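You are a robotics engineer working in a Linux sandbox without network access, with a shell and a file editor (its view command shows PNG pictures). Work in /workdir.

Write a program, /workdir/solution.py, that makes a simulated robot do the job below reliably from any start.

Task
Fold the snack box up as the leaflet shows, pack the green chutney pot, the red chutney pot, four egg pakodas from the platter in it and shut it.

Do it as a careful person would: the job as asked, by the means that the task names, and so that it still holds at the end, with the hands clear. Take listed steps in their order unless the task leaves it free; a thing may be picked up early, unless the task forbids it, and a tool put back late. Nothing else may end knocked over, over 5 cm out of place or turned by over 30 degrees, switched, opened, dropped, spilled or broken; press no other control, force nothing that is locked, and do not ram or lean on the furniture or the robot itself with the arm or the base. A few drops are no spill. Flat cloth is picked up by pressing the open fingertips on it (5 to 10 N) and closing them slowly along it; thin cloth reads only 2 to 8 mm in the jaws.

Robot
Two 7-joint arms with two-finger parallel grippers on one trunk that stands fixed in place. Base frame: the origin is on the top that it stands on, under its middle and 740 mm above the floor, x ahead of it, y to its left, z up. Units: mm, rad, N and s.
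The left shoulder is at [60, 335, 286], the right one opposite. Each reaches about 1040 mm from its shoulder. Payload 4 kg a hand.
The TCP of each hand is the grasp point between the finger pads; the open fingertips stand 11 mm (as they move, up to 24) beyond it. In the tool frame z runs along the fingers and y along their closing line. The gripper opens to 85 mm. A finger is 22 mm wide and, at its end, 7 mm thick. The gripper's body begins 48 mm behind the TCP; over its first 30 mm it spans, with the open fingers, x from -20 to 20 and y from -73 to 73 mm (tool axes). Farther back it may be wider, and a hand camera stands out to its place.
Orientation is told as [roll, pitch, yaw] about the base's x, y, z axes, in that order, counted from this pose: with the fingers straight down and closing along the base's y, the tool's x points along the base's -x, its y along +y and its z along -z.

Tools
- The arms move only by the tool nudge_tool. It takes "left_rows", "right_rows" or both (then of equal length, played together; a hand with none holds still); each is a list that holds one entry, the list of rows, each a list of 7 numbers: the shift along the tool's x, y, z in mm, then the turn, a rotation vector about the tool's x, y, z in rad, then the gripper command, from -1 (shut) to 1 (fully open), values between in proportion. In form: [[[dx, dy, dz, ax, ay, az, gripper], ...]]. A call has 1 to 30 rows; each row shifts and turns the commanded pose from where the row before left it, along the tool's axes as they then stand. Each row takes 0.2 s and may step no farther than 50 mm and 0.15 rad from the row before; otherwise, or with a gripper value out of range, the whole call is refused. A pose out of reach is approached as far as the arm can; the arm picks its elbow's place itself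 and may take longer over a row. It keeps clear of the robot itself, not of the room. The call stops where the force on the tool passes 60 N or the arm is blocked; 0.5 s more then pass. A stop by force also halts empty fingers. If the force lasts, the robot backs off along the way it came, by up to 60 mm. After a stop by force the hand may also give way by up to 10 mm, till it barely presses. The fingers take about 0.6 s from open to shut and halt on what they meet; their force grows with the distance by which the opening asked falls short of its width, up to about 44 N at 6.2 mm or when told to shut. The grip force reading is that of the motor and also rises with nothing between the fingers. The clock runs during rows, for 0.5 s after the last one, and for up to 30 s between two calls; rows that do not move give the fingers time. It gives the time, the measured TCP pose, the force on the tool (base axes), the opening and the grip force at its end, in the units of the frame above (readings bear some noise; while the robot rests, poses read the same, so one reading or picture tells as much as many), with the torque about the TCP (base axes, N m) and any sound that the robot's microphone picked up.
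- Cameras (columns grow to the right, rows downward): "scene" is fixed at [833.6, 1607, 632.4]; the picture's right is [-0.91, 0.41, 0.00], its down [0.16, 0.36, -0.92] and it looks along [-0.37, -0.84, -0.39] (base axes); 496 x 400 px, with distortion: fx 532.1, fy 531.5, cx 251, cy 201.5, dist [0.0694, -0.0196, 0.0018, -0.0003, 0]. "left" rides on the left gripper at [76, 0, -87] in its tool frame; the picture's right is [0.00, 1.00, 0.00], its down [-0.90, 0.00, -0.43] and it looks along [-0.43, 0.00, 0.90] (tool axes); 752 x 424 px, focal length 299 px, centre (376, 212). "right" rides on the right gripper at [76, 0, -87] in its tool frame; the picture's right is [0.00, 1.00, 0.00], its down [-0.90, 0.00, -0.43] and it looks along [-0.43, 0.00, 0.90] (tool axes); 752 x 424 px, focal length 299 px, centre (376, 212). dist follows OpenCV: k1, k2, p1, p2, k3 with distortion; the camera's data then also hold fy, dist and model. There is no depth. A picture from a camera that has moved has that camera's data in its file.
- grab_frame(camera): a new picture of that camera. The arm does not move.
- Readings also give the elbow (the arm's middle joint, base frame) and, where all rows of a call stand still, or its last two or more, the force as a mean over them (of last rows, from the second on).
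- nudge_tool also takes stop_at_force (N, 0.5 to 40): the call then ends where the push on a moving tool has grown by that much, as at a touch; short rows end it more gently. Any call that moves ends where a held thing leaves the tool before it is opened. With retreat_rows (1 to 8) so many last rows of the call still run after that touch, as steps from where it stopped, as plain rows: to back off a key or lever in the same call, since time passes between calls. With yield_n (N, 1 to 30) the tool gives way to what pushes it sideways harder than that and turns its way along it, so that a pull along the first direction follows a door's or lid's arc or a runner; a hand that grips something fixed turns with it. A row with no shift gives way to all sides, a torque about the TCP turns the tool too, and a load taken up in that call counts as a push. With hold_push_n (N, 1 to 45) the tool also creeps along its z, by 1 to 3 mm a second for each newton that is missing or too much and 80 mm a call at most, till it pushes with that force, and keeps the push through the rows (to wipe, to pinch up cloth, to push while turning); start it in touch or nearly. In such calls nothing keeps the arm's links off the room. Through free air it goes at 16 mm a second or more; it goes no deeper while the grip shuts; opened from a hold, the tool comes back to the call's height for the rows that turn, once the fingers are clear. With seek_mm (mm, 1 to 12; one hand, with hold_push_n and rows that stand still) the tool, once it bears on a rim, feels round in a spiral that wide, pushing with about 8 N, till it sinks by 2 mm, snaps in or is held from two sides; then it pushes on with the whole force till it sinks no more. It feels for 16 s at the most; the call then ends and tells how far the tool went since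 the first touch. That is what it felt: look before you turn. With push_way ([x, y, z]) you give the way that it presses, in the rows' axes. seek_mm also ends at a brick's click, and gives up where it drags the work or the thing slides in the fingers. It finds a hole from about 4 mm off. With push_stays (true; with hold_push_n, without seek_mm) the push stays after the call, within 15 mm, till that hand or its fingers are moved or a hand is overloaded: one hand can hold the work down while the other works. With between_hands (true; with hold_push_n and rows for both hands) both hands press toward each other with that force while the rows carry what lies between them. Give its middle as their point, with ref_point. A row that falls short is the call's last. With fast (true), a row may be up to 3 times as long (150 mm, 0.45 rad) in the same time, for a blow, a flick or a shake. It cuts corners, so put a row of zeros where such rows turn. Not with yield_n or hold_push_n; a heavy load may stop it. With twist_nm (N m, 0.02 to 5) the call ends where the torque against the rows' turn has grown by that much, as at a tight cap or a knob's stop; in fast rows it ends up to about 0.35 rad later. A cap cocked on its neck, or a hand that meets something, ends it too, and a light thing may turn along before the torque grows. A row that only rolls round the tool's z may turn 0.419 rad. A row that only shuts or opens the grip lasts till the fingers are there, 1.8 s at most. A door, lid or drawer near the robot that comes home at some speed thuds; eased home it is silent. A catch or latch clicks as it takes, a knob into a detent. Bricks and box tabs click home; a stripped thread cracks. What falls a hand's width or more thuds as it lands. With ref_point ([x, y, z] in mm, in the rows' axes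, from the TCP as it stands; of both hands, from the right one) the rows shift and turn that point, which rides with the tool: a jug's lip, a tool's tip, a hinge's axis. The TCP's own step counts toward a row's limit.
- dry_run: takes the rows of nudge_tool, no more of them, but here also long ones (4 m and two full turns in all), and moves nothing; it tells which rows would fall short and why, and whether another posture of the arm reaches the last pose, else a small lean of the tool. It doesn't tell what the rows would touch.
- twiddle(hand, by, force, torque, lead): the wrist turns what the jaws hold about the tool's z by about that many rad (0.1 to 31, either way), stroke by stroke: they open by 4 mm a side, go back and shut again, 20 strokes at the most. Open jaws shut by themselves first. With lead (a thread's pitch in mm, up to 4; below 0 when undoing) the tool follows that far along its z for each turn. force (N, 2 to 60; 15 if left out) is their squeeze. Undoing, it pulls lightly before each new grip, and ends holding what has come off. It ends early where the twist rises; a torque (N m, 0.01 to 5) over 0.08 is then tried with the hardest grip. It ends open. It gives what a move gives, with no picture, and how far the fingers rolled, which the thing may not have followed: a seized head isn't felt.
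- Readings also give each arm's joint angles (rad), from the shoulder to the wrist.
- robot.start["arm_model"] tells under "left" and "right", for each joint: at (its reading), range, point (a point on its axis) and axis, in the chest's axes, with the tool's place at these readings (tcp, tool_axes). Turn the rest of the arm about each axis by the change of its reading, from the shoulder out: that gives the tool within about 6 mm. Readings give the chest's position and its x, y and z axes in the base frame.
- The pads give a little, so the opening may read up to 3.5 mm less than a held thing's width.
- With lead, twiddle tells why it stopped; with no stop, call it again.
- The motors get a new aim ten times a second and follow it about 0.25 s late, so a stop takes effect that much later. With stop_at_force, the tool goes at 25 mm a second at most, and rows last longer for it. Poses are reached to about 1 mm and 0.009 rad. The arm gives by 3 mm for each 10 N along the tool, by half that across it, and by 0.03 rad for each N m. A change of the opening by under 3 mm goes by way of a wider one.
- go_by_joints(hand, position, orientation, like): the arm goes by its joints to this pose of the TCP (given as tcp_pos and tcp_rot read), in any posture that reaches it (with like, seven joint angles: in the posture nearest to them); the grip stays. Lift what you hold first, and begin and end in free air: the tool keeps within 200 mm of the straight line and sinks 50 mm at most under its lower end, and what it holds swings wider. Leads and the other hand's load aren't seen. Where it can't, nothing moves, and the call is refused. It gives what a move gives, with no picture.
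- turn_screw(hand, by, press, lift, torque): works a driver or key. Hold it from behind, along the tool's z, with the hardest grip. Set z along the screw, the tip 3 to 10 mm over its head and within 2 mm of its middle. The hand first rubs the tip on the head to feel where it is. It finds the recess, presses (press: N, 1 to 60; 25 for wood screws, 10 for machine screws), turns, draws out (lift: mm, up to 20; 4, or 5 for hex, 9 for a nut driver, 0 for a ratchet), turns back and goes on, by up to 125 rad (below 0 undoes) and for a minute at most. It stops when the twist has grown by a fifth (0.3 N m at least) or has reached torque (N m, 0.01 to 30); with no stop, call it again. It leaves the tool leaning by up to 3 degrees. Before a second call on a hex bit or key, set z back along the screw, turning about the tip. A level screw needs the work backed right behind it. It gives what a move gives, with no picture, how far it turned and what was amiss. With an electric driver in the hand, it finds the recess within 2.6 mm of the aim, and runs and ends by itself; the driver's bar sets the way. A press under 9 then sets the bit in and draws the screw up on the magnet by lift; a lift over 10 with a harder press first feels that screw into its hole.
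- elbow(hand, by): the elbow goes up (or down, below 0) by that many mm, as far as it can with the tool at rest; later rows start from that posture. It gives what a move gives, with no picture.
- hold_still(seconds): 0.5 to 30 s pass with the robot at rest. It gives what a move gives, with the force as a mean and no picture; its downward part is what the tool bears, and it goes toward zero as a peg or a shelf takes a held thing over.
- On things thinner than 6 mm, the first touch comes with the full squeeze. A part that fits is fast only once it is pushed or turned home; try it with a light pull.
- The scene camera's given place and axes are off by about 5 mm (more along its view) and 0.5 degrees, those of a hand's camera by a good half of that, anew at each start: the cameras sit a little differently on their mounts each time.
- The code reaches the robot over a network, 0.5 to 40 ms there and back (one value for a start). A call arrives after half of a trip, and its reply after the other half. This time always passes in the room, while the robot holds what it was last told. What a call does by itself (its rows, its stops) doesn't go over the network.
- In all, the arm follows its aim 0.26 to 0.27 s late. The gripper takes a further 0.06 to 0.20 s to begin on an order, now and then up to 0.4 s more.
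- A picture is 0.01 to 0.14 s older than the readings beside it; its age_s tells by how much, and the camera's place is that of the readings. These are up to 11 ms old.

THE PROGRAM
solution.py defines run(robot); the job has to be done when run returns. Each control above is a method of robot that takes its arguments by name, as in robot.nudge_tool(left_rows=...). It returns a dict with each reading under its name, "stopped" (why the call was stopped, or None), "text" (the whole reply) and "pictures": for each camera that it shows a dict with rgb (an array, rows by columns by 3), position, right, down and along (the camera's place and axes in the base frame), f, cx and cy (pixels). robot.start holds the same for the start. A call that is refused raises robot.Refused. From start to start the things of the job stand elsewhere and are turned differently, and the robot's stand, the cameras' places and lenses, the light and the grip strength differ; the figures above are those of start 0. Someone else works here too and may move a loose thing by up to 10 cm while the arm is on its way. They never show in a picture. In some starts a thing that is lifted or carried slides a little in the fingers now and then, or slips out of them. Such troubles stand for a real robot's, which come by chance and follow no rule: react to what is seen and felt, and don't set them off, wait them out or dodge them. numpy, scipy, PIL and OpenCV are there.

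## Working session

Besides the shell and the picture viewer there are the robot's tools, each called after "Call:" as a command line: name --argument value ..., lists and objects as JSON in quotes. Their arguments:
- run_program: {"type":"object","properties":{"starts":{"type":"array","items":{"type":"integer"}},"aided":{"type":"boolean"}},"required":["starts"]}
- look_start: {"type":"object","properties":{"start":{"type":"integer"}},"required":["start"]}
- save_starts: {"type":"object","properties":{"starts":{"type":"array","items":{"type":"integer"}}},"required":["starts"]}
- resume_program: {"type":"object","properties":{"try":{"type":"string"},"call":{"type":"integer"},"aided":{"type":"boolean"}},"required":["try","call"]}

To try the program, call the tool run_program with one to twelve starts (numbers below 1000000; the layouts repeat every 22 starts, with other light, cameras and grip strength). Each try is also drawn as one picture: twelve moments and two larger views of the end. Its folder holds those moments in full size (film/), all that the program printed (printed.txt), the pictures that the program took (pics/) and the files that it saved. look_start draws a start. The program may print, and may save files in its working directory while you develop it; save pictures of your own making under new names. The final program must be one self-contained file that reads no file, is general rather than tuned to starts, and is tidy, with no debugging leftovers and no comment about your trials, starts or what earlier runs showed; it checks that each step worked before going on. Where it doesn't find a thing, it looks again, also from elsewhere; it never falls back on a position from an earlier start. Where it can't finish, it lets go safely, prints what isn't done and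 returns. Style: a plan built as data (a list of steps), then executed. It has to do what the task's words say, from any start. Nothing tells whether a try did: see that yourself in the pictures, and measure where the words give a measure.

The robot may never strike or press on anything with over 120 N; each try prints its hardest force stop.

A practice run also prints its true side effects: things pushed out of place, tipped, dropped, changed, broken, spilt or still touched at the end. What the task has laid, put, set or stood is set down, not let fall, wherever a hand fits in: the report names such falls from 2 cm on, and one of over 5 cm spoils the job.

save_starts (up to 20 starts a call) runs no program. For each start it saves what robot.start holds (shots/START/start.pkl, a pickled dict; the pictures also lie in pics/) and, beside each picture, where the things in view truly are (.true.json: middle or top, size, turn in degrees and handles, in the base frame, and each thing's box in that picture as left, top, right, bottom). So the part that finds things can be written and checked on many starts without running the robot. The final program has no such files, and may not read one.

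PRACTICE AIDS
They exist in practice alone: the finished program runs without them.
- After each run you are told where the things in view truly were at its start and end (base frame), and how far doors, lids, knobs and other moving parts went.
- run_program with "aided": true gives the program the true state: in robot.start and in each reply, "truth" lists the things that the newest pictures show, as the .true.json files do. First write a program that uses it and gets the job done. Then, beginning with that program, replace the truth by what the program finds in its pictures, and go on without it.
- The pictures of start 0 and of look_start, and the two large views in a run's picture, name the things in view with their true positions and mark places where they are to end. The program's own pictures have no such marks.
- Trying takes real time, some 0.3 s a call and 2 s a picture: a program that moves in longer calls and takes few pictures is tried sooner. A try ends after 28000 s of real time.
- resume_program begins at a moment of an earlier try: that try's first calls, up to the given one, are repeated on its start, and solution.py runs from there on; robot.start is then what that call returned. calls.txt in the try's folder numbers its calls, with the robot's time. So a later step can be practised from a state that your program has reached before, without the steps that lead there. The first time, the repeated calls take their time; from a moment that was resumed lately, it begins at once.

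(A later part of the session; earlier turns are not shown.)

```bash
cd /workdir; cat dev/parts/g_job.py
```

```text
# ---------------------------------------------------------------- the job

CARRY_HEIGHT = 70.0     # how high the food is lifted on its way
FOOD_OPENING = 64.0
ATTEMPTS = 5


def hovering(tool, opening, rise=0.0):
    """The pose at least some way straight above, with the fingertips over the walls."""
    tip = tool[2, 3] + fingertip(opening) * tool[2, 2] - tip_reach(tool[:3, :3], UP, opening)
    return shifted(tool, max(rise, HOVER - tip) * UP)


def displacement(first, second):
    """How far the corners of the box's floor lie apart at two places."""
    corners = PANELS['floor'].outline
    return np.linalg.norm(carry(first, corners) - carry(second, corners), axis=1).max()


class Job:
    def __init__(self, robot):
        self.arms = Arms(robot)
        self.eyes = Eyes(robot, self.arms)
        self.rng = np.random.default_rng(0)
        self.room = self.box = None
        self.angles, self.packed = {}, []
        self.todo = [list(steps) for steps in PLAN]
        self.failures = 0

    # ---- getting about

    def travel(self, goals, openings=None, carrying=None):
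        arms = self.arms
        arms.settle()
        starts = {hand: arms.tool(hand) for hand in HANDS}
        openings = arms.opening | (openings or {})
        widest = {hand: max(openings[hand], arms.opening[hand]) for hand in HANDS}
        free = [hand for hand in HANDS if hand in goals or starts[hand][2, 3] > HOVER - 12 and hand not in arms.pressing]
        route = Route(self.room, self.box, self.angles, widest, free, carrying).plan(starts, goals, self.rng)
        if carrying:
            arms.follow(route, openings, carrying=True)
        else:
            arms.follow(route, openings, stride=75, swing=0.3, fast=True)
        for hand in route:
            arms.mind_elbow(hand)

    def let_go(self):
        """Lifts a hand that holds the box down."""
        arms = self.arms
        for hand, seat in list(arms.pressing.items()):
            del arms.pressing[hand]
            goal = shifted(hovering(seat, arms.opening[hand], 14), 8 * UP)
            for path in ([shifted(seat, 14 * UP), goal], [goal]):
                arms.settle()
                if arms.tool(hand)[2, 3] < goal[2, 3] - 8:
                    arms.follow({hand: path})

    def back_off(self):
        """Opens fingers that pinch something and lifts both hands off the work."""
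        arms = self.arms
        for hand in (hand for hand in HANDS if hand not in arms.pressing):
            arms.settle()
            if arms.width(hand) > 1.2 and arms.squeeze(hand) > 4:
                arms.play({hand: [arms.aim[hand]] * 4}, {hand: min(max(34, arms.width(hand) + 12), FULL_OPENING)})
            arms.play({hand: [hovering(arms.aim[hand], arms.opening[hand], 15)]})
        self.let_go()

    def make_way(self, worker, tools, target=None):
        """A goal for the idle hand, if it would be in the way of the other one at these poses, or in its view of a
        target."""
        arms, idle = self.arms, other(worker)
        bodies = self.room.freedom(worker, tools, hand_spheres(FULL_OPENING))[1].reshape(-1, 3)
        radii = np.tile(BODY_RADII, len(tools))
        if target is not None:
            bodies = np.vstack([bodies, np.linspace((tools[0] @ CAMERA_POSE)[:3, 3], target, 4)[1:]])
            radii = np.r_[radii, 70, 130, 170]
        azimuths = azimuth_of(self.box[:3, 3] - SHOULDER[idle]) + np.arange(-100, 101, 10)
        spots = np.array([arms.tool(idle)] + [
            pose(SHOULDER[idle] * [1, 1, 0] + reach * level(azimuth) + height * UP, tool_axes(-UP, level(azimuth + roll)))
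            for azimuth, reach, height, roll in product(azimuths, range(220, 630, 80), (180, 260, 340), (-70, 0, 70))])
        free, body = self.room.freedom(idle, spots, hand_spheres(arms.opening[idle]))
        apart = sphere_gap(body, BODY_RADII, bodies, radii)
        apart = np.minimum(apart, card_gap(carry(np.linalg.inv(self.box), body), BODY_RADII, self.angles) + 15)
        if apart[0] > 25 and spots[0, 2, 3] > 110:
            return {}
        passing = sphere_gap(self.underway(idle, spots), BODY_RADII, self.underway(worker, tools[:1]), BODY_RADII).min(0)
        inside = np.minimum(self.room.on_table(spots[:, None, :3, 3]) + 150, -self.room.depth(spots[:, :3, 3]))
        scores = (np.minimum(np.minimum(apart - 25, inside), 15) + 5 * np.minimum(free - 12, 0)
                  + 0.5 * np.minimum(passing, 0) - 2 * self.effort(idle, spots))
        return {idle: spots[1 + scores[1:].argmax()]}

    def underway(self, hand, goals):
        """The spheres of an arm at some moments of its plain way to each of the goals."""
        postures = np.linspace(posture_for(hand, self.arms.tool(hand)[None])[0], posture_for(hand, goals)[0], 6)[1:-1]
        return self.room.freedom(hand, tool_for(hand, postures), hand_spheres(self.arms.opening[hand]))[1]

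    # ---- looking

    def go_and_view(self, points, unlike=(), hands=HANDS, distances=(280, 350)):
        """Takes a hand to where its camera sees some points well, and gives the picture. Views like those of the
        pictures in unlike count for less."""
        arms, options = self.arms, []
        self.let_go()
        for hand in hands:
            tools, costs = viewpoints(hand, points.mean(0), distances)
            free, body = self.room.freedom(hand, tools, hand_spheres(FULL_OPENING))
            free = np.minimum(free, card_gap(carry(np.linalg.inv(self.box), body), BODY_RADII, self.angles) - 10)
            scores = (30 * share_in_view(tools, points, arms.opening[hand]) - costs + 0.3 * np.minimum(free, 12)
                      - travel_time(hand, arms.tool(hand), tools))
            for picture in unlike:
                scores -= 3 * ((tools @ CAMERA_POSE)[:, :3, 0] @ picture.place[:3, 0] + 1) ** 2
            ranks = np.flatnonzero(free > 2)[np.argsort(-scores[free > 2])]
            options += [(scores[rank] - 3 * count, hand, tools[rank]) for count, rank in enumerate(ranks[:24:8])]
        for _, hand, tool in sorted(options, key=lambda option: -option[0]):
            try:
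                self.travel({hand: tool, **self.make_way(hand, tool[None], points.mean(0))})
                return self.eyes.take(hand)
            except NoWay:
                continue
        raise Trouble('no hand can get a view of the work')

    def inspect(self, guesses=(), panels=()):
        """Looks at the box from above, to find its place and how its panels stand; gives the last picture. The
        angles are like one of some guesses, but for some panels."""
        shown = {'floor'}.union(*(family(name) | {PANELS[name].parent} for name in panels or ['left wall', 'right wall']))
        pictures = []
        for attempt in range(ATTEMPTS):
            points = carry(self.box, card_points(self.angles, sorted(shown), 45))
            pictures.append(self.go_and_view(points, pictures, distances=(400, 470) if attempt % 2 else (280, 350)))
            scene = self.eyes.take('scene')
            for views in ([pictures[-1], scene], [*pictures[-2:], scene])[:attempt + 1]:
                found = find_box(views, self.room, self.box, guesses or [self.angles], panels)
                if found:
                    self.box, self.angles = found
                    self.room = track_room(scene, self.room, self.box, self.angles)
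                    return pictures[-1]
            self.box = track_box([pictures[-1], scene], self.room, self.box, self.angles)
        raise Trouble('the box is not to be seen')

    def glance(self, hands):
        """Makes sure from where the hands hover that the box has not been moved."""
        before = self.box
        self.box = track_box([self.eyes.take(camera) for camera in (*hands, 'scene')], self.room, before, self.angles)
        if displacement(before, self.box) > 12:
            raise Trouble('the box is not where it was')

    # ---- getting ready

    def survey(self, pictures):
        """Finds the blank, the leaflet, the platter and the table; the hands look about if that takes more."""
        arms = self.arms
        for swing in (0, 40, -80, 40):
            if swing:
                arms.follow({hand: [arms.aim[hand] @ pose([0, 0, 0], turn(UP, swing))] for hand in HANDS})
                pictures = pictures + [self.eyes.take(camera) for camera in HANDS]
            found = survey(pictures)
            if found:
                self.box, self.room = found
                return
        raise Trouble('the blank, the platter and the leaflet are not all to be seen')

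    def stand_up(self, hand):
        """Brings an arm that is not in the posture that the planning assumes into it, over the work."""
        arms, start = self.arms, self.arms.tool(hand)
        height = LEAFLET[2] + 70
        arms.settle()
        arms.play({hand: [shifted(start, (height - start[2, 3]) * UP - 57 * self.room.leaflet[:3, 1])]})
        azimuth = azimuth_of(self.box[:3, 3] - SHOULDER[hand])
        for rise, reach, short in product((0, 50), (500, 570), (5, 12, 22)):
            way = level(azimuth + np.sign(SHOULDER[hand][1]) * short)
            spot = SHOULDER[hand] * [1, 1, 0] + reach * way + (height + rise) * UP
            with suppress(arms.robot.Refused):
                return arms.take_posture(hand, pose(spot, tool_axes(-UP, way)))
        raise Trouble(f'the {hand} arm finds no way to the work')

    def calibrate(self, hand):
        """Learns how a hand's camera sits on its mount, from views of the blank that differ in their turn; gives
        the pictures."""
        for _ in range(ATTEMPTS):
            pictures = []
            for distances in ((380, 450), (200, 260), (200, 260)):
                points = carry(self.box, card_points(self.angles, step=45))
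                pictures.append(self.go_and_view(points, pictures, [hand], distances))
                found = find_box(pictures[-1:], self.room, self.box, [{}], [])
                if found:
                    self.box = found[0]
                else:
                    self.survey([self.eyes.first('scene'), self.eyes.take('scene'), *pictures])
            place = calibrate(pictures, self.room, self.box, 10)
            if place is not None:
                self.box = place
                return pictures
        raise Trouble(f'the {hand} camera does not see the blank well')

    def get_ready(self):
        """Finds the things roughly, then calibrates the cameras on the blank and finds the things well."""
        pictures = [self.eyes.first(camera) for camera in ('scene', *HANDS)]
        self.survey(pictures)
        for hand in HANDS:
            if ELBOW_SWIVEL[hand] or self.arms.astray(hand):
                self.stand_up(hand)
        for hand in HANDS:
            pictures += self.calibrate(hand)
        scenes = [pictures[0], self.eyes.take('scene')]
        if calibrate(scenes, self.room, self.box, 0.01) is None:
            calibrate(scenes[1:], self.room, self.box, 0.01)
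        self.room = find_room(pictures + scenes[1:], self.box, self.room.leaflet, 0) or self.room

    # ---- sliding the box

    def slide(self, hand, grip, places, opening):
        """Leads the box through some places by a pinched wall, or with the fingertips pressing on its floor."""
        arms, pinching = self.arms, opening == PINCH_OPENING
        goals = {hand: hovering(self.box @ grip[0], opening), **self.make_way(hand, places[::3] @ grip[1])}
        self.travel(goals, {hand: opening})
        self.glance([hand])
        arms.follow({hand: self.box @ grip[[0, 1, 1]]})
        if pinching:
            arms.grip(hand, 0)
            if not 1 < arms.width(hand) < 14:
                raise Trouble('the fingers have missed the wall')
        try:
            arms.follow({hand: shifted(places, (1.5 if pinching else -5) * UP) @ grip[1]}, carrying=pinching)
        finally:
            self.box = flat_pose(*flat_place(arms.tool(hand) @ np.linalg.inv(grip[1])))
        arms.follow({hand: self.box @ grip[[1, 1, 1, 1, 0]]}, {hand: [0, 18, 18, 18, 18] if pinching else opening})

    def move_box(self):
        """Slides the box to where the hands have room for the steps that are due, and for the next ones too."""
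        angles, later = self.angles, []
        for before, steps in zip(self.todo, self.todo[1:]):
            for step in before:
                angles = step.after(angles)
            if len(later) < 5 and (isinstance(before[0], Fold) or isinstance(steps[0], Fold)):
                later += [self.stroke_for(step, angles) for step in steps]
        slides = Slides(self.room, self.box, self.angles, 18 if self.packed else 26)
        node = slides.best_for([self.stroke_for(step, self.angles) for step in self.todo[0]], later)
        if node is None:
            raise Trouble('there is no place for the box where the hands have room')
        for leg in slides.legs_to(node):
            self.slide(*leg, slides.grips.openings[0])
            self.inspect()

    def stroke_for(self, step, angles):
        if isinstance(step, Fold):
            return step.maker(step.panel, angles)
        spots = carry(self.room.platter, np.array(list(product((-40, 40), (-80, 80), [25]))))
        tools = np.array([[pose(spot, leaning(lean, azimuth, level(azimuth + 90))) for spot in spots]
                          for lean, azimuth in product((0, 20), range(0, 360, 30))])
        bare = replace(self.room, platter_height=-99)
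        reach = {hand: bare.freedom(hand, tools, hand_spheres(FOOD_OPENING))[0].max(0).min() for hand in HANDS}
        return Stroke(packing_choices(SLOTS), hands=[hand for hand in HANDS if reach[hand] >= min(0, max(reach.values()))])

    def room_for(self, step):
        """Whether the hands have room for a step here, and how well."""
        pick = self.stroke_for(step, self.angles).best(self.room, self.box, self.effort)
        return (pick.room > 0, pick.score) if pick else (False, -np.inf)

    # ---- strokes

    def effort(self, hand, tools):
        """What it costs to get to some poses. After a failure, chance has a say, so that other stances get a try."""
        return 1.5 * travel_time(hand, self.arms.tool(hand), tools) + self.rng.uniform(0, 2 * self.failures, len(tools))

    def hold_down(self, hand, seat, force):
        arms = self.arms
        arms.settle()
        arms.follow({hand: [shifted(seat, rise * UP) for rise in (12, 4, -2)]})
        arms.pressing[hand] = seat
        arms.press(hand, force)
        if arms.force(hand)[2] < 0.6 * force:
            raise Trouble('the holding hand finds nothing to press on')

    def begin(self, stroke):
        """Takes the hands to a stroke and holds the box down; gives the working hand and both hands' paths."""
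        pick = stroke.best(self.room, self.box, self.effort)
        if pick is None or pick.room < -6:
            raise Trouble('the hands have no room there')
        worker, holder = pick.hand, other(pick.hand)
        paths = {worker: stroke.work.paths[pick.work], holder: stroke.hold.paths[pick.hold]}
        openings = {worker: stroke.work.openings[0], holder: stroke.hold.openings[0]}
        self.travel({hand: hovering(self.box @ paths[hand][0], openings[hand]) for hand in HANDS}, openings)
        self.glance([holder, worker])
        if stroke.force:
            self.hold_down(holder, self.box @ paths[holder][0], stroke.force)
        return worker, self.box @ paths[worker], self.box @ paths[holder]

    def perform(self, stroke):
        """Plays a stroke up to its peak, lets the crease set there and plays the rest."""
        (hand, path, _), openings = self.begin(stroke), stroke.work.openings
        self.arms.follow({hand: path[:stroke.peak]}, {hand: openings[:stroke.peak]})
        if not openings.any():
            self.push_home(hand)
        if stroke.dwell:
            self.arms.wait(stroke.dwell)
        self.arms.follow({hand: path[stroke.peak:]}, {hand: openings[stroke.peak:]})

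    def push_home(self, hand):
        """Makes up for the arm's give, till the fingertip stands where it was sent."""
        arms, tip = self.arms, fingertip(0) * UP[None]
        wanted = carry(arms.aim[hand], tip)[0]
        for _ in range(5):
            missing = wanted - carry(arms.tool(hand), tip)[0]
            if np.linalg.norm(missing) < 1.8 or np.linalg.norm(arms.force(hand)) > 26:
                break
            arms.follow({hand: [shifted(arms.aim[hand], min(1.3 * np.linalg.norm(missing), 6) * unit(missing))]})

    def lock(self, stroke):
        """Rolls the inner wall down and presses on its top, while the fingers that pinch it draw it into its slots."""
        arms = self.arms
        fork, path, holds = self.begin(stroke)
        presser = other(fork)
        arms.heard.clear()
        arms.follow({fork: path}, {fork: stroke.work.openings})
        self.let_go()
        self.travel({presser: shifted(holds[-1], 22 * UP)})
        self.hold_down(presser, holds[-1], 36)
        for opening, depth in ((6, 0), (6, 4), (6, 8), (13, 3), (5, 3), (5, 8), (13, 3), (0, 3), (13, 3)):
            if arms.heard.count('click') < 2:
                arms.follow({fork: [shifted(path[-1], -depth * UP)] * 3}, {fork: opening})
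        arms.grip(fork, 34)
        self.let_go()
        arms.follow({fork: [shifted(path[-1], rise * UP) for rise in (20, 66)]})

    def shut(self, stroke):
        """Leads the lid over and presses it home; the other hand holds the box, then tucks the flap in."""
        arms = self.arms
        pusher, path, tucks = self.begin(stroke)
        tucker, touch = other(pusher), stroke.peak - len(TUCKING) + 1
        if stroke.force:
            arms.follow({pusher: path[:stroke.handover]})
            del arms.pressing[tucker]
            arms.settle()
            arms.follow({tucker: [shifted(arms.tool(tucker), 24 * UP)]})
            arms.settle()
        arms.follow({pusher: path[stroke.handover:touch + 1], tucker: tucks[stroke.handover:touch + 1]}, stride=15)
        self.tuck(pusher, path[touch], tucks[touch], tucks[touch + 1])
        arms.follow({pusher: path[touch + 2:stroke.peak - 1], tucker: tucks[touch + 2:stroke.peak - 1]}, stride=10)
        if arms.force(pusher)[2] > 6.5 and self.failures < 2:
            arms.follow({pusher: path[[touch + 1]]})
            raise Trouble('the flap has not gone in')
        arms.follow({pusher: path[[stroke.peak - 1]]})
        arms.wait(stroke.dwell)
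        arms.follow({pusher: path[stroke.peak:]})

    def tuck(self, pusher, bearing, start, end):
        """Pushes the flap's edge in. It sticks to the fingers and so lifts the lid; the hand on the lid gives way,
        but bears on it enough to keep the box from sliding."""
        arms, lid = self.arms, TUCKING[0][0]
        origin, inward = lid_point(89, lid, 118)
        for tool in np.linspace(start, end, 13)[1:]:
            push = -arms.force(pusher) @ self.box[:3, :3] @ inward
            lid -= 0.25 * max(push - 4, 0)
            shift = self.box[:3, :3] @ (lid_point(89, lid, 118)[0] - origin)
            arms.follow({pusher: [shifted(bearing, shift)], other(pusher): [tool]})

    def fold(self, step):
        getattr(self, step.action)(self.stroke_for(step, self.angles))
        outcomes, self.angles = step.outcomes(self.angles), step.after(self.angles)
        self.inspect(outcomes, step.watched())
        if not step.done(self.angles):
            raise Trouble(f'the {step.panel} stands at {self.angles[step.panel]:.0f} degrees')

    # ---- the food

    def piece_at(self, picture, kind, spot, reach):
        """The foot of a piece of some kind that shows within reach of a spot, or None."""
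        return next((foot for what, foot in find_food(picture, self.room, self.box, spot, reach + 40, False)
                     if what == kind and np.linalg.norm((foot - spot)[:2]) < reach), None)

    def is_packed(self, picture, step):
        return self.piece_at(picture, step.kind, carry(self.box, SLOTS)[step.slot], 18) is not None

    def look_for(self, kind):
        """Where a piece of a kind stands that is not yet packed, and where the other pieces stand."""
        pictures = []
        for attempt in range(ATTEMPTS):
            points = carry(self.room.platter, np.array(list(product((-1, 0, 1), (-1, 0, 1), [1]))) * PLATTER)
            if attempt:
                points = np.linspace(points, carry(self.box, SLOTS[[0, 1, 2, 3, 4, 5, 0, 1, 2]]), 4)[attempt]
            pictures.append(self.go_and_view(points, pictures, distances=(420, 490) if attempt else (280, 350)))
            self.room = track_room(pictures[-1], self.room, self.box, self.angles)
            pieces = find_food(pictures[-1], self.room, self.box, points.mean(0), 300, True)
            stowed = carry(self.box, SLOTS[self.packed])
            for index, (what, foot) in enumerate(pieces):
                if what == kind and (np.linalg.norm(stowed - foot, axis=1) > 20).all():
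                    return foot, np.array([spot for _, spot in pieces[:index] + pieces[index + 1:]]).reshape(-1, 3)
        raise Trouble(f'no {kind} piece is to be seen')

    def food_grips(self, foot, neighbours, slot):
        """The hand, and its poses for taking a piece of food and for setting it down at a slot in the box."""
        ways, options = packing_choices(SLOTS[[slot]]), []
        bare = replace(self.room, platter_height=-99)
        stands = np.array([pose(foot, turn(UP, azimuth)) @ pose(-SLOTS[slot]) for azimuth in range(0, 360, 10)])
        puts, takes = self.box @ ways.keys, stands @ ways.keys
        for hand in HANDS:
            free, body = bare.freedom(hand, takes, hand_spheres(FOOD_OPENING))
            free = np.minimum(free, card_gap(carry(np.linalg.inv(self.box), body), BODY_RADII, self.angles) + 8)
            if len(neighbours):
                free = np.minimum(free, sphere_gap(body[..., :10, :], HAND_RADII[:10], neighbours + 13 * UP, 14))
            free = np.minimum(np.minimum(free, bare.freedom(hand, puts, ways.spheres)[0]), 15)
            scores = (free + 3 * np.minimum(free, 0) - ways.costs[:, None] - travel_time(hand, puts, takes)
                      - travel_time(hand, self.arms.tool(hand), takes))
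            way, stand = np.unravel_index(scores.argmax(), scores.shape)
            options.append((scores.max(), free[way, stand], hand, takes[way, stand], puts[way, 0]))
        _, free, hand, take, put = max(options, key=lambda option: option[0])
        if free < -8:
            raise Trouble('the food is out of reach')
        return hand, take, put

    def pack(self, step):
        arms = self.arms
        foot, neighbours = self.look_for(step.kind)
        hand, take, put = self.food_grips(foot, neighbours, step.slot)
        self.travel({hand: shifted(take, CARRY_HEIGHT * UP), **self.make_way(hand, np.array([take, put]))},
                    {hand: FOOD_OPENING})
        seen = self.piece_at(self.eyes.take(hand), step.kind, foot, 14)
        if seen is None:
            raise Trouble('the food is not where it was')
        take = shifted(take, seen - foot)
        arms.follow({hand: [shifted(take, rise * UP) for rise in (45, 20, 0, 0)]})
        arms.grasp(hand)
        try:
            arms.follow({hand: [shifted(take, rise * UP) for rise in (8, 30, CARRY_HEIGHT)]}, carrying=True)
            self.travel({hand: shifted(put, CARRY_HEIGHT * UP)}, carrying=hand)
            put = np.linalg.inv(self.box) @ put
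            self.glance([hand])
            arms.set_down(hand, self.box @ put)
        except Trouble:
            self.put_back(hand, take)
            raise
        if not self.is_packed(self.eyes.take(hand), step):
            raise Trouble('the food does not show at its place in the box')

    def put_back(self, hand, take):
        """Sets a piece that is still in the fingers down where it was taken, or else right below."""
        arms = self.arms
        if arms.holds_food(hand):
            try:
                self.travel({hand: shifted(take, CARRY_HEIGHT * UP)}, carrying=hand)
            except Trouble:
                take = shifted(arms.tool(hand), (FOOD_HEIGHT / 2 - arms.tool(hand)[2, 3]) * UP)
            arms.set_down(hand, take, arms.tool(hand)[2, 3] - take[2, 3])

    # ---- the whole of it

    def next_step(self):
        """The due step that is easiest here. The box is moved first if a step does not fit, and as early as can be,
        since it gets about less easily with each panel that stands up."""
        steps = self.todo[0]
        fits = [self.room_for(step) for step in steps]
        if not (all if steps in PLAN else any)(fit for fit, _ in fits):
            self.move_box()
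            fits = [self.room_for(step) for step in steps]
        return steps[fits.index(max(fits))]

    def tick_off(self, step):
        self.failures = 0
        if isinstance(step, Pack):
            self.packed.append(step.slot)
        self.todo[0].remove(step)
        if not self.todo[0]:
            self.todo.pop(0)

    def recover(self, step):
        """Gets clear after a failure and takes stock; tells whether the step has worked after all."""
        self.back_off()
        for hand in HANDS:
            self.arms.mind_elbow(hand)
            if self.arms.astray(hand):
                self.stand_up(hand)
        if isinstance(step, Fold):
            self.inspect(step.outcomes(self.angles), step.watched())
            return step.done(self.angles)
        picture = self.inspect()
        return step is not None and self.is_packed(picture, step)

    def work(self):
        self.get_ready()
        step = None
        while self.todo:
            try:
                if not (self.failures and self.recover(step)):
                    step = None
                    step = self.next_step()
                    (self.fold if isinstance(step, Fold) else self.pack)(step)
                self.tick_off(step)
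            except Trouble as trouble:
                print(f'{step.title if step else "move the box"}: {trouble}')
                self.failures += 1
                if self.failures > ATTEMPTS:
                    raise Trouble('too many attempts have failed') from trouble


def run(robot):
    job = Job(robot)
    try:
        job.work()
        print('The box is folded, packed and shut.')
    except (Trouble, robot.Refused) as trouble:
        with suppress(Trouble, robot.Refused):
            job.back_off()
        print(f'Stopped, since {trouble}. Not done:', '; '.join(step.title for steps in job.todo for step in steps))
```

```bash
cd /workdir; cat dev/parts/e_sight.py
```

```text
# ---------------------------------------------------------------- pictures

CAMERA_POSE = pose([76, 0, -87], tool_axes([-0.43, 0, 0.903], V))
HALF_VIEW = np.array([1.2, 0.67])       # tangents of a hand camera's half angles of view, less a margin
COARSE = 4                              # masks are worked out for every so many pixels


def hidden(eyes, points, centres, radii):
    """Whether spheres [..., m, 3] stand between cameras [..., 3] and points [n, 3]."""
    rays, centres = points - eyes[..., None, :], centres - eyes[..., None, :]
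    lengths = np.linalg.norm(rays, axis=-1, keepdims=True)
    along = (rays / lengths) @ np.swapaxes(centres, -1, -2)
    return (((centres ** 2).sum(-1)[..., None, :] - along ** 2 < radii ** 2) & (along > 0) & (along < lengths)).any(-1)


def viewpoints(hand, target, distances):
    """Tool poses from which the camera sees a point beside the fingers, and what speaks against each."""
    azimuth, tools, costs = azimuth_of(SHOULDER[hand] - target), [], []
    leans = [(0, 0), *product((16, 30), range(0, 360, 60))]
    for distance, (lean, side), roll in product(distances, leans, range(0, 360, 30)):
        sight = leaning(lean, azimuth + side, level(roll))
        axes = sight @ turn(V, 11)
        tools.append(pose(target - distance * sight[:, 2] - axes @ CAMERA_POSE[:3, 3], axes))
        costs.append(0.12 * lean + 0.01 * distance)
    return np.array(tools), np.array(costs)


def share_in_view(tools, points, opening):
    cameras = tools @ CAMERA_POSE
    local = carry(np.linalg.inv(cameras), points)
    framed = (abs(local[..., :2]) < HALF_VIEW * local[..., 2:]).all(-1)
    eyes = cameras[:, :3, 3]
    framed &= ~hidden(eyes, points, carry(tools, hand_spheres(opening)[:11]), HAND_RADII[:11] + 3)
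    framed &= ~hidden(eyes, points, STAND[:, :3], STAND[:, 3])
    return framed.mean(-1)


def ramp(values, low, high):
    """Evidence that rises from -1 at low to 1 at high."""
    return np.clip((2 * values - low - high) / (high - low), -1, 1)


def sample(image, pixels):
    """The values of an image at pixels [m, n, 2]; 0 outside of it."""
    pixels = np.asarray(pixels, np.float32)
    if not pixels.size:
        return np.zeros(pixels.shape[:2], np.float32)
    return cv2.remap(image.astype(np.float32, copy=False), pixels, None, cv2.INTER_LINEAR)


def depths(rays, polygons):
    """Where rays [n, 3] from the origin meet convex polygons [m, corners, 3], in ray lengths; inf if they miss."""
    sides = np.cross(polygons, np.roll(polygons, -1, 1))
    normals = sides.sum(1)
    reach = (normals * polygons[:, 0]).sum(-1)
    inside = (sides * np.sign(reach)[:, None, None] @ rays.T >= 0).all(1)
    return np.where(inside, reach[:, None] / (normals @ rays.T + 1e-9), np.inf)


class Picture:
    """A picture without distortion or colour cast, and where it was taken from.

    light, red and yellow are the logarithms of brightness, red over green and green over blue, all 0 on lit card.
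    tone is high on card, even in the shade, and low on wood and on the card's cut edges."""

    def __init__(self, camera, shot, mounts, body):
        self.camera, self.mounts = camera, mounts
        self.given = pose(shot['position'], tool_axes(np.array(shot['along']), np.array(shot['right'])))
        self.lens = np.array([[shot['f'], 0, shot['cx']], [0, shot.get('fy', shot['f']), shot['cy']], [0, 0, 1.0]])
        rgb = np.asarray(shot['rgb'], np.float32)
        self.size = rgb.shape[1::-1]
        if shot.get('dist') is not None:
            maps = cv2.initUndistortRectifyMap(self.lens, np.array(shot['dist'], float), None, self.lens, self.size,
                                               cv2.CV_32FC1)
            rgb = cv2.remap(rgb, *maps, cv2.INTER_LINEAR, borderMode=cv2.BORDER_REPLICATE)
        colours = np.log(cv2.GaussianBlur(rgb, (0, 0), 0.7) + 8) @ np.float32([[1 / 3, 1, 0], [1 / 3, -1, 1], [1 / 3, 0, -1]])
        some = colours[::COARSE, ::COARSE].reshape(-1, 3)
        whiteness = some[:, 0] - some[:, 1:].sum(1) - 9 * np.maximum(np.hypot(*some[:, 1:].T) - 0.12, 0)
        white = np.median(some[whiteness >= np.percentile(whiteness, 91)], 0)
        self.light, self.red, self.yellow = np.moveaxis(colours - white, -1, 0)
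        self.tone = self.light - 4 * np.maximum(self.red, -0.05)
        mast = (self.light < -0.7) & (self.light + 5 * (self.red + self.yellow) < -2) & (self.red < 0.03)
        mast = ndimage.binary_dilation(ndimage.binary_opening(mast, iterations=3), iterations=4)
        self.clear = ~self.mask_spheres(*body) & ~mast

    @property
    def place(self):
        return self.given @ self.mounts[self.camera]

    def project(self, points):
        """Pixels of points in the base frame."""
        return self.pixels(carry(np.linalg.inv(self.place), points))

    def pixels(self, local):
        """Pixels of points in the camera's frame; those behind it land far outside."""
        return np.where(local[..., 2:] > 10, local[..., :2] / np.maximum(local[..., 2:], 10), 9) * self.lens.diagonal()[:2] + self.lens[:2, 2]

    def rays(self, pixels):
        return np.column_stack([(pixels - self.lens[:2, 2]) / self.lens.diagonal()[:2], np.ones(len(pixels))])

    def mask(self, covers):
        """The pixels whose rays, in the camera's frame, pass a test."""
        grid = np.stack(np.meshgrid(*(np.arange(size // COARSE) for size in self.size)), -1)
        covered = covers(self.rays(grid.reshape(-1, 2) * COARSE + (COARSE - 1) / 2)).reshape(grid.shape[:2])
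        return cv2.resize(np.float32(covered), self.size) > 0.1

    def mask_spheres(self, centres, radii):
        centres = carry(np.linalg.inv(self.place), centres)
        apart = np.linalg.norm(centres, axis=1) > radii + 25
        return self.mask(lambda rays: hidden(np.zeros(3), 3000 * rays, centres[apart], radii[apart]))

    def mask_polygons(self, polygons):
        local = carry(np.linalg.inv(self.place), polygons)
        return self.mask(lambda rays: np.isfinite(depths(rays, local)).any(0))


# ---------------------------------------------------------------- finding things roughly
# A pattern is a set of points, fixed to a thing, with weights that tell whether the thing should show there.

CORNERS = np.array([np.pad(panel.outline, ((0, 7 - len(panel.outline)), (0, 0)), 'edge') for panel in PANELS.values()])


def card_frames(box, angles):
    return box @ np.array(list(panel_frames(angles).values()))


def card_polygons(box, angles):
    return carry(card_frames(box, angles), CORNERS)


def leaflet_polygons(place, margin=10):
    """The leaflet's face, foot and prop."""
    x, y, z = LEAFLET + margin
    section = [(-y, 0), (z * np.tan(np.radians(30)) - y, z), (y, 0)]
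    return carry(place, np.array([[(-x, *start), (x, *start), (x, *end), (-x, *end)]
                                  for start, end in zip(section, section[1:] + section[:1])]))


def balanced(inner, outer):
    return np.vstack([inner, outer]), np.r_[np.full(len(inner), 0.5 / len(inner)), np.full(len(outer), -0.5 / len(outer))]


def card_pattern(eye, angles, step=14):
    """Points of the table on either side of the rim of the card's outline, for an eye in the box frame."""
    grid = np.stack(np.meshgrid(np.arange(-480, 330, step), np.arange(-280, 281, step), [CARD / 2], indexing='ij'), -1)[:, :, 0]
    covered = np.isfinite(depths(grid.reshape(-1, 3) - eye, card_polygons(np.eye(4), angles) - eye)).any(0)
    covered = ndimage.binary_closing(covered.reshape(grid.shape[:2]))
    some = np.indices(covered.shape).sum(0) % 2 == 0
    return balanced(grid[some & covered & ~ndimage.binary_erosion(covered, iterations=2)],
                    grid[some & ~covered & ndimage.binary_dilation(covered, iterations=2)])


def platter_pattern():
    def rim(margin):
        x, y = PLATTER[:2] + margin
        corners = np.array([(-x, -y), (x, -y), (x, y), (-x, y)])
        return np.linspace(corners, np.roll(corners, -1, 0), 6, endpoint=False).reshape(-1, 2)

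    return balanced(np.insert(np.vstack([rim(-4), rim(-14)]), 2, PLATTER[2], 1),
                    np.insert(np.vstack([rim(8), rim(20)]), 2, PLATTER[2] / 2, 1))


def leaflet_pattern():
    def face(xs, slopes):
        return [(x, slope * sin(30) - LEAFLET[1], slope * cos(30)) for x, slope in product(xs, slopes)]

    along, end = np.linspace(-190, 190, 12), LEAFLET[0]
    return balanced(face(along, (5, 20, 120, 280)) + face((5 - end, 18 - end, end - 18, end - 5), range(20, 300, 40)),
                    [(x, -LEAFLET[1] - gap, 0) for x, gap in product(along, (6, 22))]
                    + face((-6 - end, -20 - end, end + 20, end + 6), range(0, 300, 40)))


def ring(radius, height, count=16):
    return np.array([radius * level(azimuth) + height * UP for azimuth in np.arange(count) * 360 / count])


def pattern_scores(views, places):
    """How well the pattern fits at places [x, y, heading], summed over views (picture, evidence, points, weights)."""
    scores = np.zeros(len(places))
    for (picture, evidence, points, weights), start in product(views, range(0, len(places), 8000)):
        onto = np.float32(picture.lens @ np.linalg.inv(picture.place)[:3] @ flat_pose(*places[start:start + 8000].T))
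        spots = np.float32(np.insert(points, 3, 1, 1)) @ np.swapaxes(onto, 1, 2)
        pixels = np.where(spots[..., 2:] > 10, spots[..., :2] / np.maximum(spots[..., 2:], 10), -9)
        scores[start:start + 8000] += sample(evidence, pixels) @ weights
    return scores


def hunt(views, middle, span, steps, allowed=None):
    """The place within a span around a middle [x, y, heading] where a pattern fits best, and its score. A test may
    tell which poses are allowed."""
    steps = np.array(steps, float)
    axes = [centre + step * np.arange(-(half // step), half // step + 1) for centre, half, step in zip(middle, span, steps)]
    places = np.stack(np.meshgrid(*axes), -1).reshape(-1, 3)
    if allowed:
        places = np.vstack([middle, places[allowed(flat_pose(*places.T))]])
    for kept in (60, 15, 4, 1):
        steps /= 2
        places = places[np.argsort(-pattern_scores(views, places))[:kept]]
        places = np.unique((places[:, None] + steps * list(product((-1, 0, 1), repeat=3))).reshape(-1, 3), axis=0)
    scores = pattern_scores(views, places)
    return flat_pose(*places[scores.argmax()]), scores.max()


# ---------------------------------------------------------------- fitting the card's edges

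RIM_STEP = 9
TRUST = {'left': 1.0, 'right': 1.0, 'scene': 0.35}


@dataclass(frozen=True)
class Rim:
    """Points along the panels' outlines, on the flat blank."""
    panel: np.ndarray       # index in PANELS
    point: np.ndarray
    along: np.ndarray
    out: np.ndarray
    cut: np.ndarray         # whether the card ends here, rather than being creased


def make_rim():
    rows = []
    for index, (name, panel) in enumerate(PANELS.items()):
        for start, end in zip(panel.outline, np.roll(panel.outline, -1, 0)):
            along, count = unit(end - start), int(np.linalg.norm(end - start) / RIM_STEP)
            out = np.cross(along, UP) * np.sign(np.cross(along, UP) @ (start - panel.outline.mean(0)))
            hinged = {title for title, each in PANELS.items() if name in (title, each.parent)
                      and abs((np.array([start, end]) - each.hinge) @ each.out).max() < 0.1}
            if panel.parent and hinged <= {name}:
                rows += [(index, start + (end - start) * (k + 0.5) / count, along, out, not hinged) for k in range(count)]
    return Rim(*map(np.array, zip(*rows)))


RIM = make_rim()


@dataclass(frozen=True)
class Edges:
    """Where a picture should show a step from white card down to something darker."""
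    panel: np.ndarray
    point: np.ndarray       # on the flat blank
    pixel: np.ndarray
    normal: np.ndarray      # in the picture, toward the dark
    zoom: np.ndarray        # pixels to the mm

    def stride(self):
        """The step across the edges that shifts are counted in: a pixel, or more from close by."""
        return self.normal * np.maximum(self.zoom / 1.25, 1)[:, None]


def expected_edges(picture, clear, box, angles):
    """The card is white up to the rim of each face, and its cut edges are dark."""
    frames = card_frames(np.linalg.inv(picture.place) @ box, angles)
    axes = frames[RIM.panel, :3, :3]
    points, along, out = (np.einsum('nij,nj->ni', axes, vectors) for vectors in (RIM.point, RIM.along, RIM.out))
    points += frames[RIM.panel, :3, 3]
    facing = -np.sign((axes[..., 2] * points).sum(1))
    cut_shows = RIM.cut & ((out * unit(points)).sum(1) < -0.3)
    across = np.cross(along, points)
    across *= np.sign((across * out).sum(1))[:, None]
    normals, pixels = unit(across[:, :2] + 1e-9), picture.pixels(points)
    kept = np.flatnonzero(sample(clear, pixels[None])[0] > 0.99)
    hits = depths(picture.rays(np.vstack([pixels[kept] + side * 3.5 * normals[kept] for side in (-1, 1)])),
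                  carry(frames, CORNERS)).reshape(len(PANELS), 2, -1) - points[kept, 2]
    inner, outer = np.isfinite(hits).any(0)
    hits[RIM.panel[kept], :, np.arange(len(kept))] = np.inf
    open_view = hits.min((0, 1)) > -7
    near = kept[open_view & inner & (cut_shows[kept] | ~outer)]
    far = kept[open_view & outer & np.where(RIM.cut[kept], cut_shows[kept] & (hits[:, 1].min(0) > 10), ~inner)]
    which, side = np.r_[near, far], np.r_[np.ones(len(near)), -np.ones(len(far))][:, None]
    offsets = side * CARD / 2 * np.where(RIM.cut[:, None], facing[:, None] * axes[..., 2], unit(across))[which]
    return Edges(RIM.panel[which], RIM.point[which] + np.einsum('nji,nj->ni', axes[which], offsets),
                 picture.pixels(points[which] + offsets), side * normals[which], picture.lens[0, 0] / points[which, 2])


def find_steps(picture, edges, reach):
    """For each expected edge, how far along its normal the nearest good step lies, and how clear it is (0 to 1)."""
    offsets = np.arange(-reach - 2, reach + 3)
    tones = sample(picture.tone, edges.pixel[:, None] + offsets[:, None] * edges.stride()[:, None])
    falls = tones[:, :-2] - tones[:, 2:]
    before, fall, after = falls[:, :-2], falls[:, 1:-1], falls[:, 2:]
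    clarity = np.clip(np.minimum(fall / 0.3, (tones[:, :-4] + 1.15) / 0.3), 0, 1) * (fall >= np.maximum(before, after))
    shifts = offsets[2:-2] + 0.5 * (after - before) / np.maximum(2 * fall - before - after, 1e-3)
    best = (clarity * (1 - 0.4 * abs(offsets[2:-2]) / reach)).argmax(1)[:, None]
    return np.take_along_axis(shifts, best, 1)[:, 0], np.take_along_axis(clarity, best, 1)[:, 0]


def edge_support(views, box, angles):
    """For each panel, how many edges the views (picture, clear) should show, and how many they do."""
    due, shown = np.zeros((2, len(PANELS)))
    for picture, clear in views:
        edges = expected_edges(picture, clear, box, angles)
        shifts, clarity = find_steps(picture, edges, 3)
        steps = edges.pixel + shifts[:, None] * edges.stride()
        apart, spacing = steps - steps[:, None], RIM_STEP * edges.zoom
        overlap = ((abs((apart * edges.normal).sum(-1)) < 2.5) & (edges.normal @ edges.normal.T > 0.9)
                   ) * np.maximum(1 - np.linalg.norm(apart, axis=-1) / spacing, 0)
        weights = TRUST[picture.camera] / overlap.sum(1)
        due += np.bincount(edges.panel, weights, len(PANELS))
        shown += np.bincount(edges.panel, weights * clarity / (1 + (shifts / 2.5) ** 4), len(PANELS))
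    return due, shown


def edge_score(views, box, angles):
    """What speaks for the box standing so: edges that show, less those missing and any card under the table."""
    due, shown = edge_support(views, box, angles)
    return shown.sum() - 0.4 * due.sum() + min(card_polygons(box, angles)[..., 2].min() + 5, 0)


def fit_edges(views, box, angles, reaches, panels=(), camera=None, leeway=10.0):
    """Draws the model onto the edges that the views show within ever shorter reaches. The box's place, the angles
    of some panels and the mount of a camera give way; the mount is changed in place."""
    mounts = views[0][0].mounts
    mount = mounts.get(camera)
    scales = np.r_[leeway, leeway, leeway / 3, [5.0] * len(panels), ([4.0] * 3 + [0.4] * 3) * (camera is not None)]

    def state(change):
        change = change * scales
        if camera:
            mounts[camera] = mount @ pose(change[-6:-3], Rotation.from_rotvec(change[-3:], degrees=True).as_matrix())
        return (box @ flat_pose(*change[:3]),
                angles | {name: angles.get(name, 0) + more for name, more in zip(panels, change[3:])})

    def misses(change, matches):
        frames, found = card_frames(*state(change)), []
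        for picture, edges, shifts, _ in matches:
            moved = picture.project(carry(frames[edges.panel], edges.point[:, None])[:, 0]) - edges.pixel
            found.append((moved * edges.normal).sum(1) / np.linalg.norm(edges.stride(), axis=1) - shifts)
        return np.concatenate(found)

    change, nudges = np.zeros(len(scales)), 0.02 * np.eye(len(scales))
    for reach in reaches:
        found = [(picture, expected_edges(picture, clear, *state(change))) for picture, clear in views]
        matches = [(picture, edges, *find_steps(picture, edges, reach)) for picture, edges in found]
        trust = np.concatenate([0.3 * TRUST[picture.camera] * clarity ** 2 for picture, *_, clarity in matches])
        miss = misses(change, matches)
        slopes = np.column_stack([misses(change + nudge, matches) - miss for nudge in nudges]) / 0.02
        step = np.zeros(len(scales))
        for tolerance in np.geomspace(reach / 2, 0.8, 6):
            weighted = slopes.T * trust / (1 + ((miss + slopes @ step) / tolerance) ** 2)
            step = -np.linalg.solve(weighted @ slopes + np.eye(len(scales)), weighted @ miss + change)
        change = change + step
    return state(change)


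def swept_angles(angles, name):
    low = -54 if name.endswith(('ear', 'lid', 'flap')) else 0
    return [angles | {name: angle} for angle in np.arange(low, 120, 1.5)]


def sweep_panel(views, box, angles, name):
    """The angles with one panel turned to where the edges fit best; it stays as it is if they tell nothing."""
    return max([angles, *swept_angles(angles, name)], key=lambda trial: edge_score(views, box, trial)
               - min(abs(trial.get(name, 0) - angles.get(name, 0)) / 4, 4))


def well_seen(views, box, angles, least):
    due, shown = edge_support(views, box, angles)
    return shown.sum() > max(0.62 * due.sum(), least)


# ---------------------------------------------------------------- finding the things of the job

ANYWHERE = (0, 0, 0), (900, 900, 180), (24, 24, 8)
NEARBY = (130, 130, 24), (16, 16, 6)
TABLE_THICKNESS = 30.0


def white_evidence(picture):
    return ramp(picture.tone, -0.85, -0.25)


def wood_evidence(picture):
    return np.minimum(ramp(picture.red, 0.04, 0.12), ramp(picture.light, -0.1, -0.3))


def platter_evidence(picture):
    return np.minimum(ramp(picture.light + 3 * picture.yellow, -0.3, 0.1), ramp(picture.red, 0.04, 0.12))


def food_evidence(picture):
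    red, yellow = picture.red, picture.yellow
    return {'green': ramp(red, -0.05, -0.15), 'red': ramp(red - 1.5 * yellow, 0.1, 0.25),
            'pakoda': np.minimum(ramp(red + yellow, 0.44, 0.58), ramp(red - yellow, 0.2, 0.1))}


def clear_views(pictures, *solids):
    """Each picture with the pixels that neither the robot nor some solids, given as polygons, take up."""
    return [(picture, np.logical_and.reduce([picture.clear, *(~picture.mask_polygons(solid) for solid in solids)]))
            for picture in pictures]


def pattern_views(views, evidence, pattern):
    return [(picture, np.float32(evidence(picture) * clear), *pattern) for picture, clear in views]


def room_patterns(views):
    return {'leaflet': pattern_views(views, white_evidence, leaflet_pattern()),
            'platter': pattern_views(views, platter_evidence, platter_pattern())}


def wood_votes(views, middle):
    """Points of the table's plane round a middle, and how much speaks for wood there. Wood that does not go on down
    to the table's underside is its rim, seen from outside."""
    grid = np.stack(np.meshgrid(*[np.arange(-1200.0, 1201, 12)] * 2, [0]), -1)[:, :, 0]
    votes = np.full(grid.shape[:2], -0.03)
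    for picture, clear in views:
        top, bottom = (sample(wood_evidence(picture) * clear, picture.project(grid + middle - depth * UP))
                       for depth in (0, TABLE_THICKNESS))
        votes += TRUST[picture.camera] * np.where(bottom < 0, np.minimum(top, bottom), top)
    return grid, votes


def find_table(views, middle):
    """The rectangle round a point that takes in the most wood and the least of anything else, as half planes."""
    grid, votes = wood_votes(views, middle)
    best = (-np.inf, None)
    for heading in np.arange(0, 90, 1.5):
        ways = np.array([level(heading + 90 * quarter) for quarter in range(4)])
        cells, limits = np.maximum(grid @ ways.T // 12, 0).astype(int), np.full(4, 30)
        for side in list(range(4)) * 3:
            limits[side] = cells.max()
            within = (cells <= limits).all(-1)
            gains = np.cumsum(np.bincount(cells[within, side], votes[within]))
            limits[side] = gains.argmax()
        if gains.max() > best[0]:
            best = gains.max(), np.column_stack([ways[:, :2], -12 * limits - ways @ middle])
    return best[1]


def find_room(pictures, box, leaflet, doubt):
    """The room round the flat blank, with the leaflet near a given place; None if it is not well seen."""
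    patterns = room_patterns(clear_views(pictures, card_polygons(box, {})))
    leaflet, leaflet_fit = hunt(patterns['leaflet'], flat_place(leaflet), *NEARBY)
    platter, platter_fit = hunt(patterns['platter'], *ANYWHERE)
    table = find_table(clear_views(pictures, card_polygons(box, {}), leaflet_polygons(leaflet)), box[:3, 3])
    wall = [*leaflet[:2, 1], -leaflet[:3, 1] @ leaflet[:3, 3] - BACKROOM]
    return Room(leaflet, platter, np.vstack([table, wall]), doubt) if min(leaflet_fit, platter_fit) > 0.3 else None


def survey(pictures):
    """The flat blank's place and the room round it, or None."""
    grid, votes = wood_votes(clear_views(pictures), 0)
    wood = grid[ndimage.binary_opening(votes > 0.1, iterations=4), :2]
    if not len(wood):
        return None
    table = Room(None, None, ConvexHull(wood).equations)

    def on_wood(places):
        return table.on_table(places[:, None, :3, 3]) > 10

    def readable(places):
        reader = carry(np.linalg.inv(places), box[None, :3, 3])[:, 0]
        return (reader[:, 1] < -LEAFLET[1] - 80) & on_wood(places)

    options, solids = [], []
    for _ in range(2):      # the leaflet may pass for the blank, so the second best gets a try too
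        blank = pattern_views(clear_views(pictures, *solids), white_evidence, card_pattern(2000 * UP, {}))
        box, fit = hunt(blank, *ANYWHERE, on_wood)
        solids = [card_polygons(box, {})]
        leaflet, leaflet_fit = hunt(room_patterns(clear_views(pictures, *solids))['leaflet'], *ANYWHERE, readable)
        options.append((fit + leaflet_fit, box, leaflet))
    fit, box, leaflet = max(options, key=lambda option: option[0])
    room = find_room(pictures, box, leaflet, 30)
    return (box, room) if room and fit > 0.8 else None


def track_room(picture, room, box, angles):
    """The room with the leaflet or the platter at a new place, if one of them has plainly been moved."""
    for name, views in room_patterns(clear_views([picture], card_polygons(box, angles))).items():
        before = flat_place(getattr(room, name))
        place, fit = hunt(views, before, *NEARBY)
        if fit > max(hunt(views, before, (8, 8, 2), (4, 4, 1))[1] + 0.15, 0.6):
            room = replace(room, **{name: place})
    return room


def place_box(views, box, angles, panels=()):
    """The box's place and angles, if it stands near where it did and is folded much like this."""
    rough = box
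    for _ in range(2):
        patterns = [pattern_views([view], white_evidence,
                                  card_pattern((np.linalg.inv(rough) @ view[0].place)[:3, 3], angles))[0] for view in views]
        rough = hunt(patterns, flat_place(rough), *NEARBY)[0]
    states = [fit_edges(views, start, angles, (14, 8, 4, 3), panels) for start in (box, rough)]
    return max(states, key=lambda state: edge_score(views, *state))


def find_box(pictures, room, box, guesses, panels):
    """The box's place and angles, from guesses that may be far off for some panels. None if the hands' cameras do
    not see the box well, or if the first of these panels might as well stand otherwise."""
    views, states = clear_views(pictures, leaflet_polygons(room.leaflet)), []
    for angles in guesses:
        place, angles = place_box(views, box, angles, panels[:1])
        for name in panels:
            angles = sweep_panel(views, place, angles, name)
        fixed = LOCKED if angles.get('front wall', 0) > 78 and angles.get('wall top', 0) > 60 else {}
        loose = [name for name, angle in angles.items() if angle and name not in fixed]
        states.append(fit_edges(views, place, angles | fixed, (8, 5, 3, 3), loose))
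    place, angles = max(states, key=lambda state: edge_score(views, *state))
    for name in panels[:1]:
        rivals = [rival for rival in states + [(place, trial) for trial in swept_angles(angles, name)[::2]]
                  if abs(rival[1].get(name, 0) - angles.get(name, 0)) > 20]
        if edge_score(views, place, angles) < max(edge_score(views, *rival) for rival in rivals) + 2:
            return None
    return (place, angles) if well_seen([view for view in views if view[0].camera in HANDS], place, angles, 25) else None


def track_box(pictures, room, box, angles):
    """The box's place, which is far from where it was only if the pictures speak plainly for that."""
    views = clear_views(pictures, leaflet_polygons(room.leaflet))
    near = fit_edges(views, box, angles, (6, 4, 3), leeway=1.0)[0]
    far = place_box(views, box, angles)[0]
    if edge_score(views, far, angles) > edge_score(views, near, angles) + 7 and well_seen(views, far, angles, 20):
        return far
    return near if well_seen(views, near, angles, 20) else box


def calibrate(pictures, room, box, leeway):
    """Fits a camera's mount, and the blank's place with some leeway, to its pictures; gives that place, or None if
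    they do not all agree with it."""
    views = clear_views(pictures, leaflet_polygons(room.leaflet))
    pictures[0].mounts[pictures[0].camera] = np.eye(4)
    place = fit_edges(views, box, {}, (14, 8, 4, 3, 3), camera=pictures[0].camera, leeway=leeway)[0]
    return place if all(well_seen([view], place, {}, 5) for view in views) else None


def find_food(picture, room, box, middle, span, plainly):
    """The kinds and the feet of the pieces of food that show within a span around a point, the nearest first. A
    pakoda that is partly hidden or lies close to others does not show plainly."""
    axis = np.arange(-span, span + 1, 1.5)
    feet = np.stack(np.meshgrid(axis + middle[0], axis + middle[1], [0.0]), -1)[:, :, 0]
    for place, size in ((box, np.array([88, 85, CARD])), (room.platter, PLATTER + [4, 4, 0])):
        feet[(abs(carry(np.linalg.inv(place), feet)[..., :2]) < size[:2]).all(-1), 2] = size[2]
    radii = 1.5 * np.hypot(*np.mgrid[-20:21, -20:21])

    def mean(evidence, height, inner, outer):
        band = np.float32((inner <= radii) & (radii < outer))
        return cv2.filter2D(sample(evidence, picture.project(feet + height * UP)), -1, band / band.sum())

    pieces = []
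    for kind, evidence in food_evidence(picture).items():
        if kind == 'pakoda':
            scores = (mean(evidence, 14, 0, 19) - mean(evidence, 14, 21, 28)) / 2
        else:
            scores = (mean(evidence, FOOD_HEIGHT, 0, 16) + mean(white_evidence(picture), FOOD_HEIGHT, 18, 22)) / 2
        peaks = (scores == ndimage.maximum_filter(scores, 31)) & (scores > (0.55 if plainly or kind != 'pakoda' else 0.3))
        pieces += [(kind, foot) for foot in feet[peaks]]
    return sorted(pieces, key=lambda piece: np.linalg.norm(piece[1] - middle))


class Eyes:
    """Takes pictures; knows how each camera sits on its mount."""

    def __init__(self, robot, arms):
        self.robot, self.arms = robot, arms
        self.mounts = {camera: np.eye(4) for camera in ('scene', *HANDS)}

    def first(self, camera):
        return Picture(camera, self.robot.start['pictures'][camera], self.mounts, self.arms.body())

    def take(self, camera):
        return Picture(camera, self.robot.grab_frame(camera=camera)['pictures'][camera], self.mounts, self.arms.body())
```

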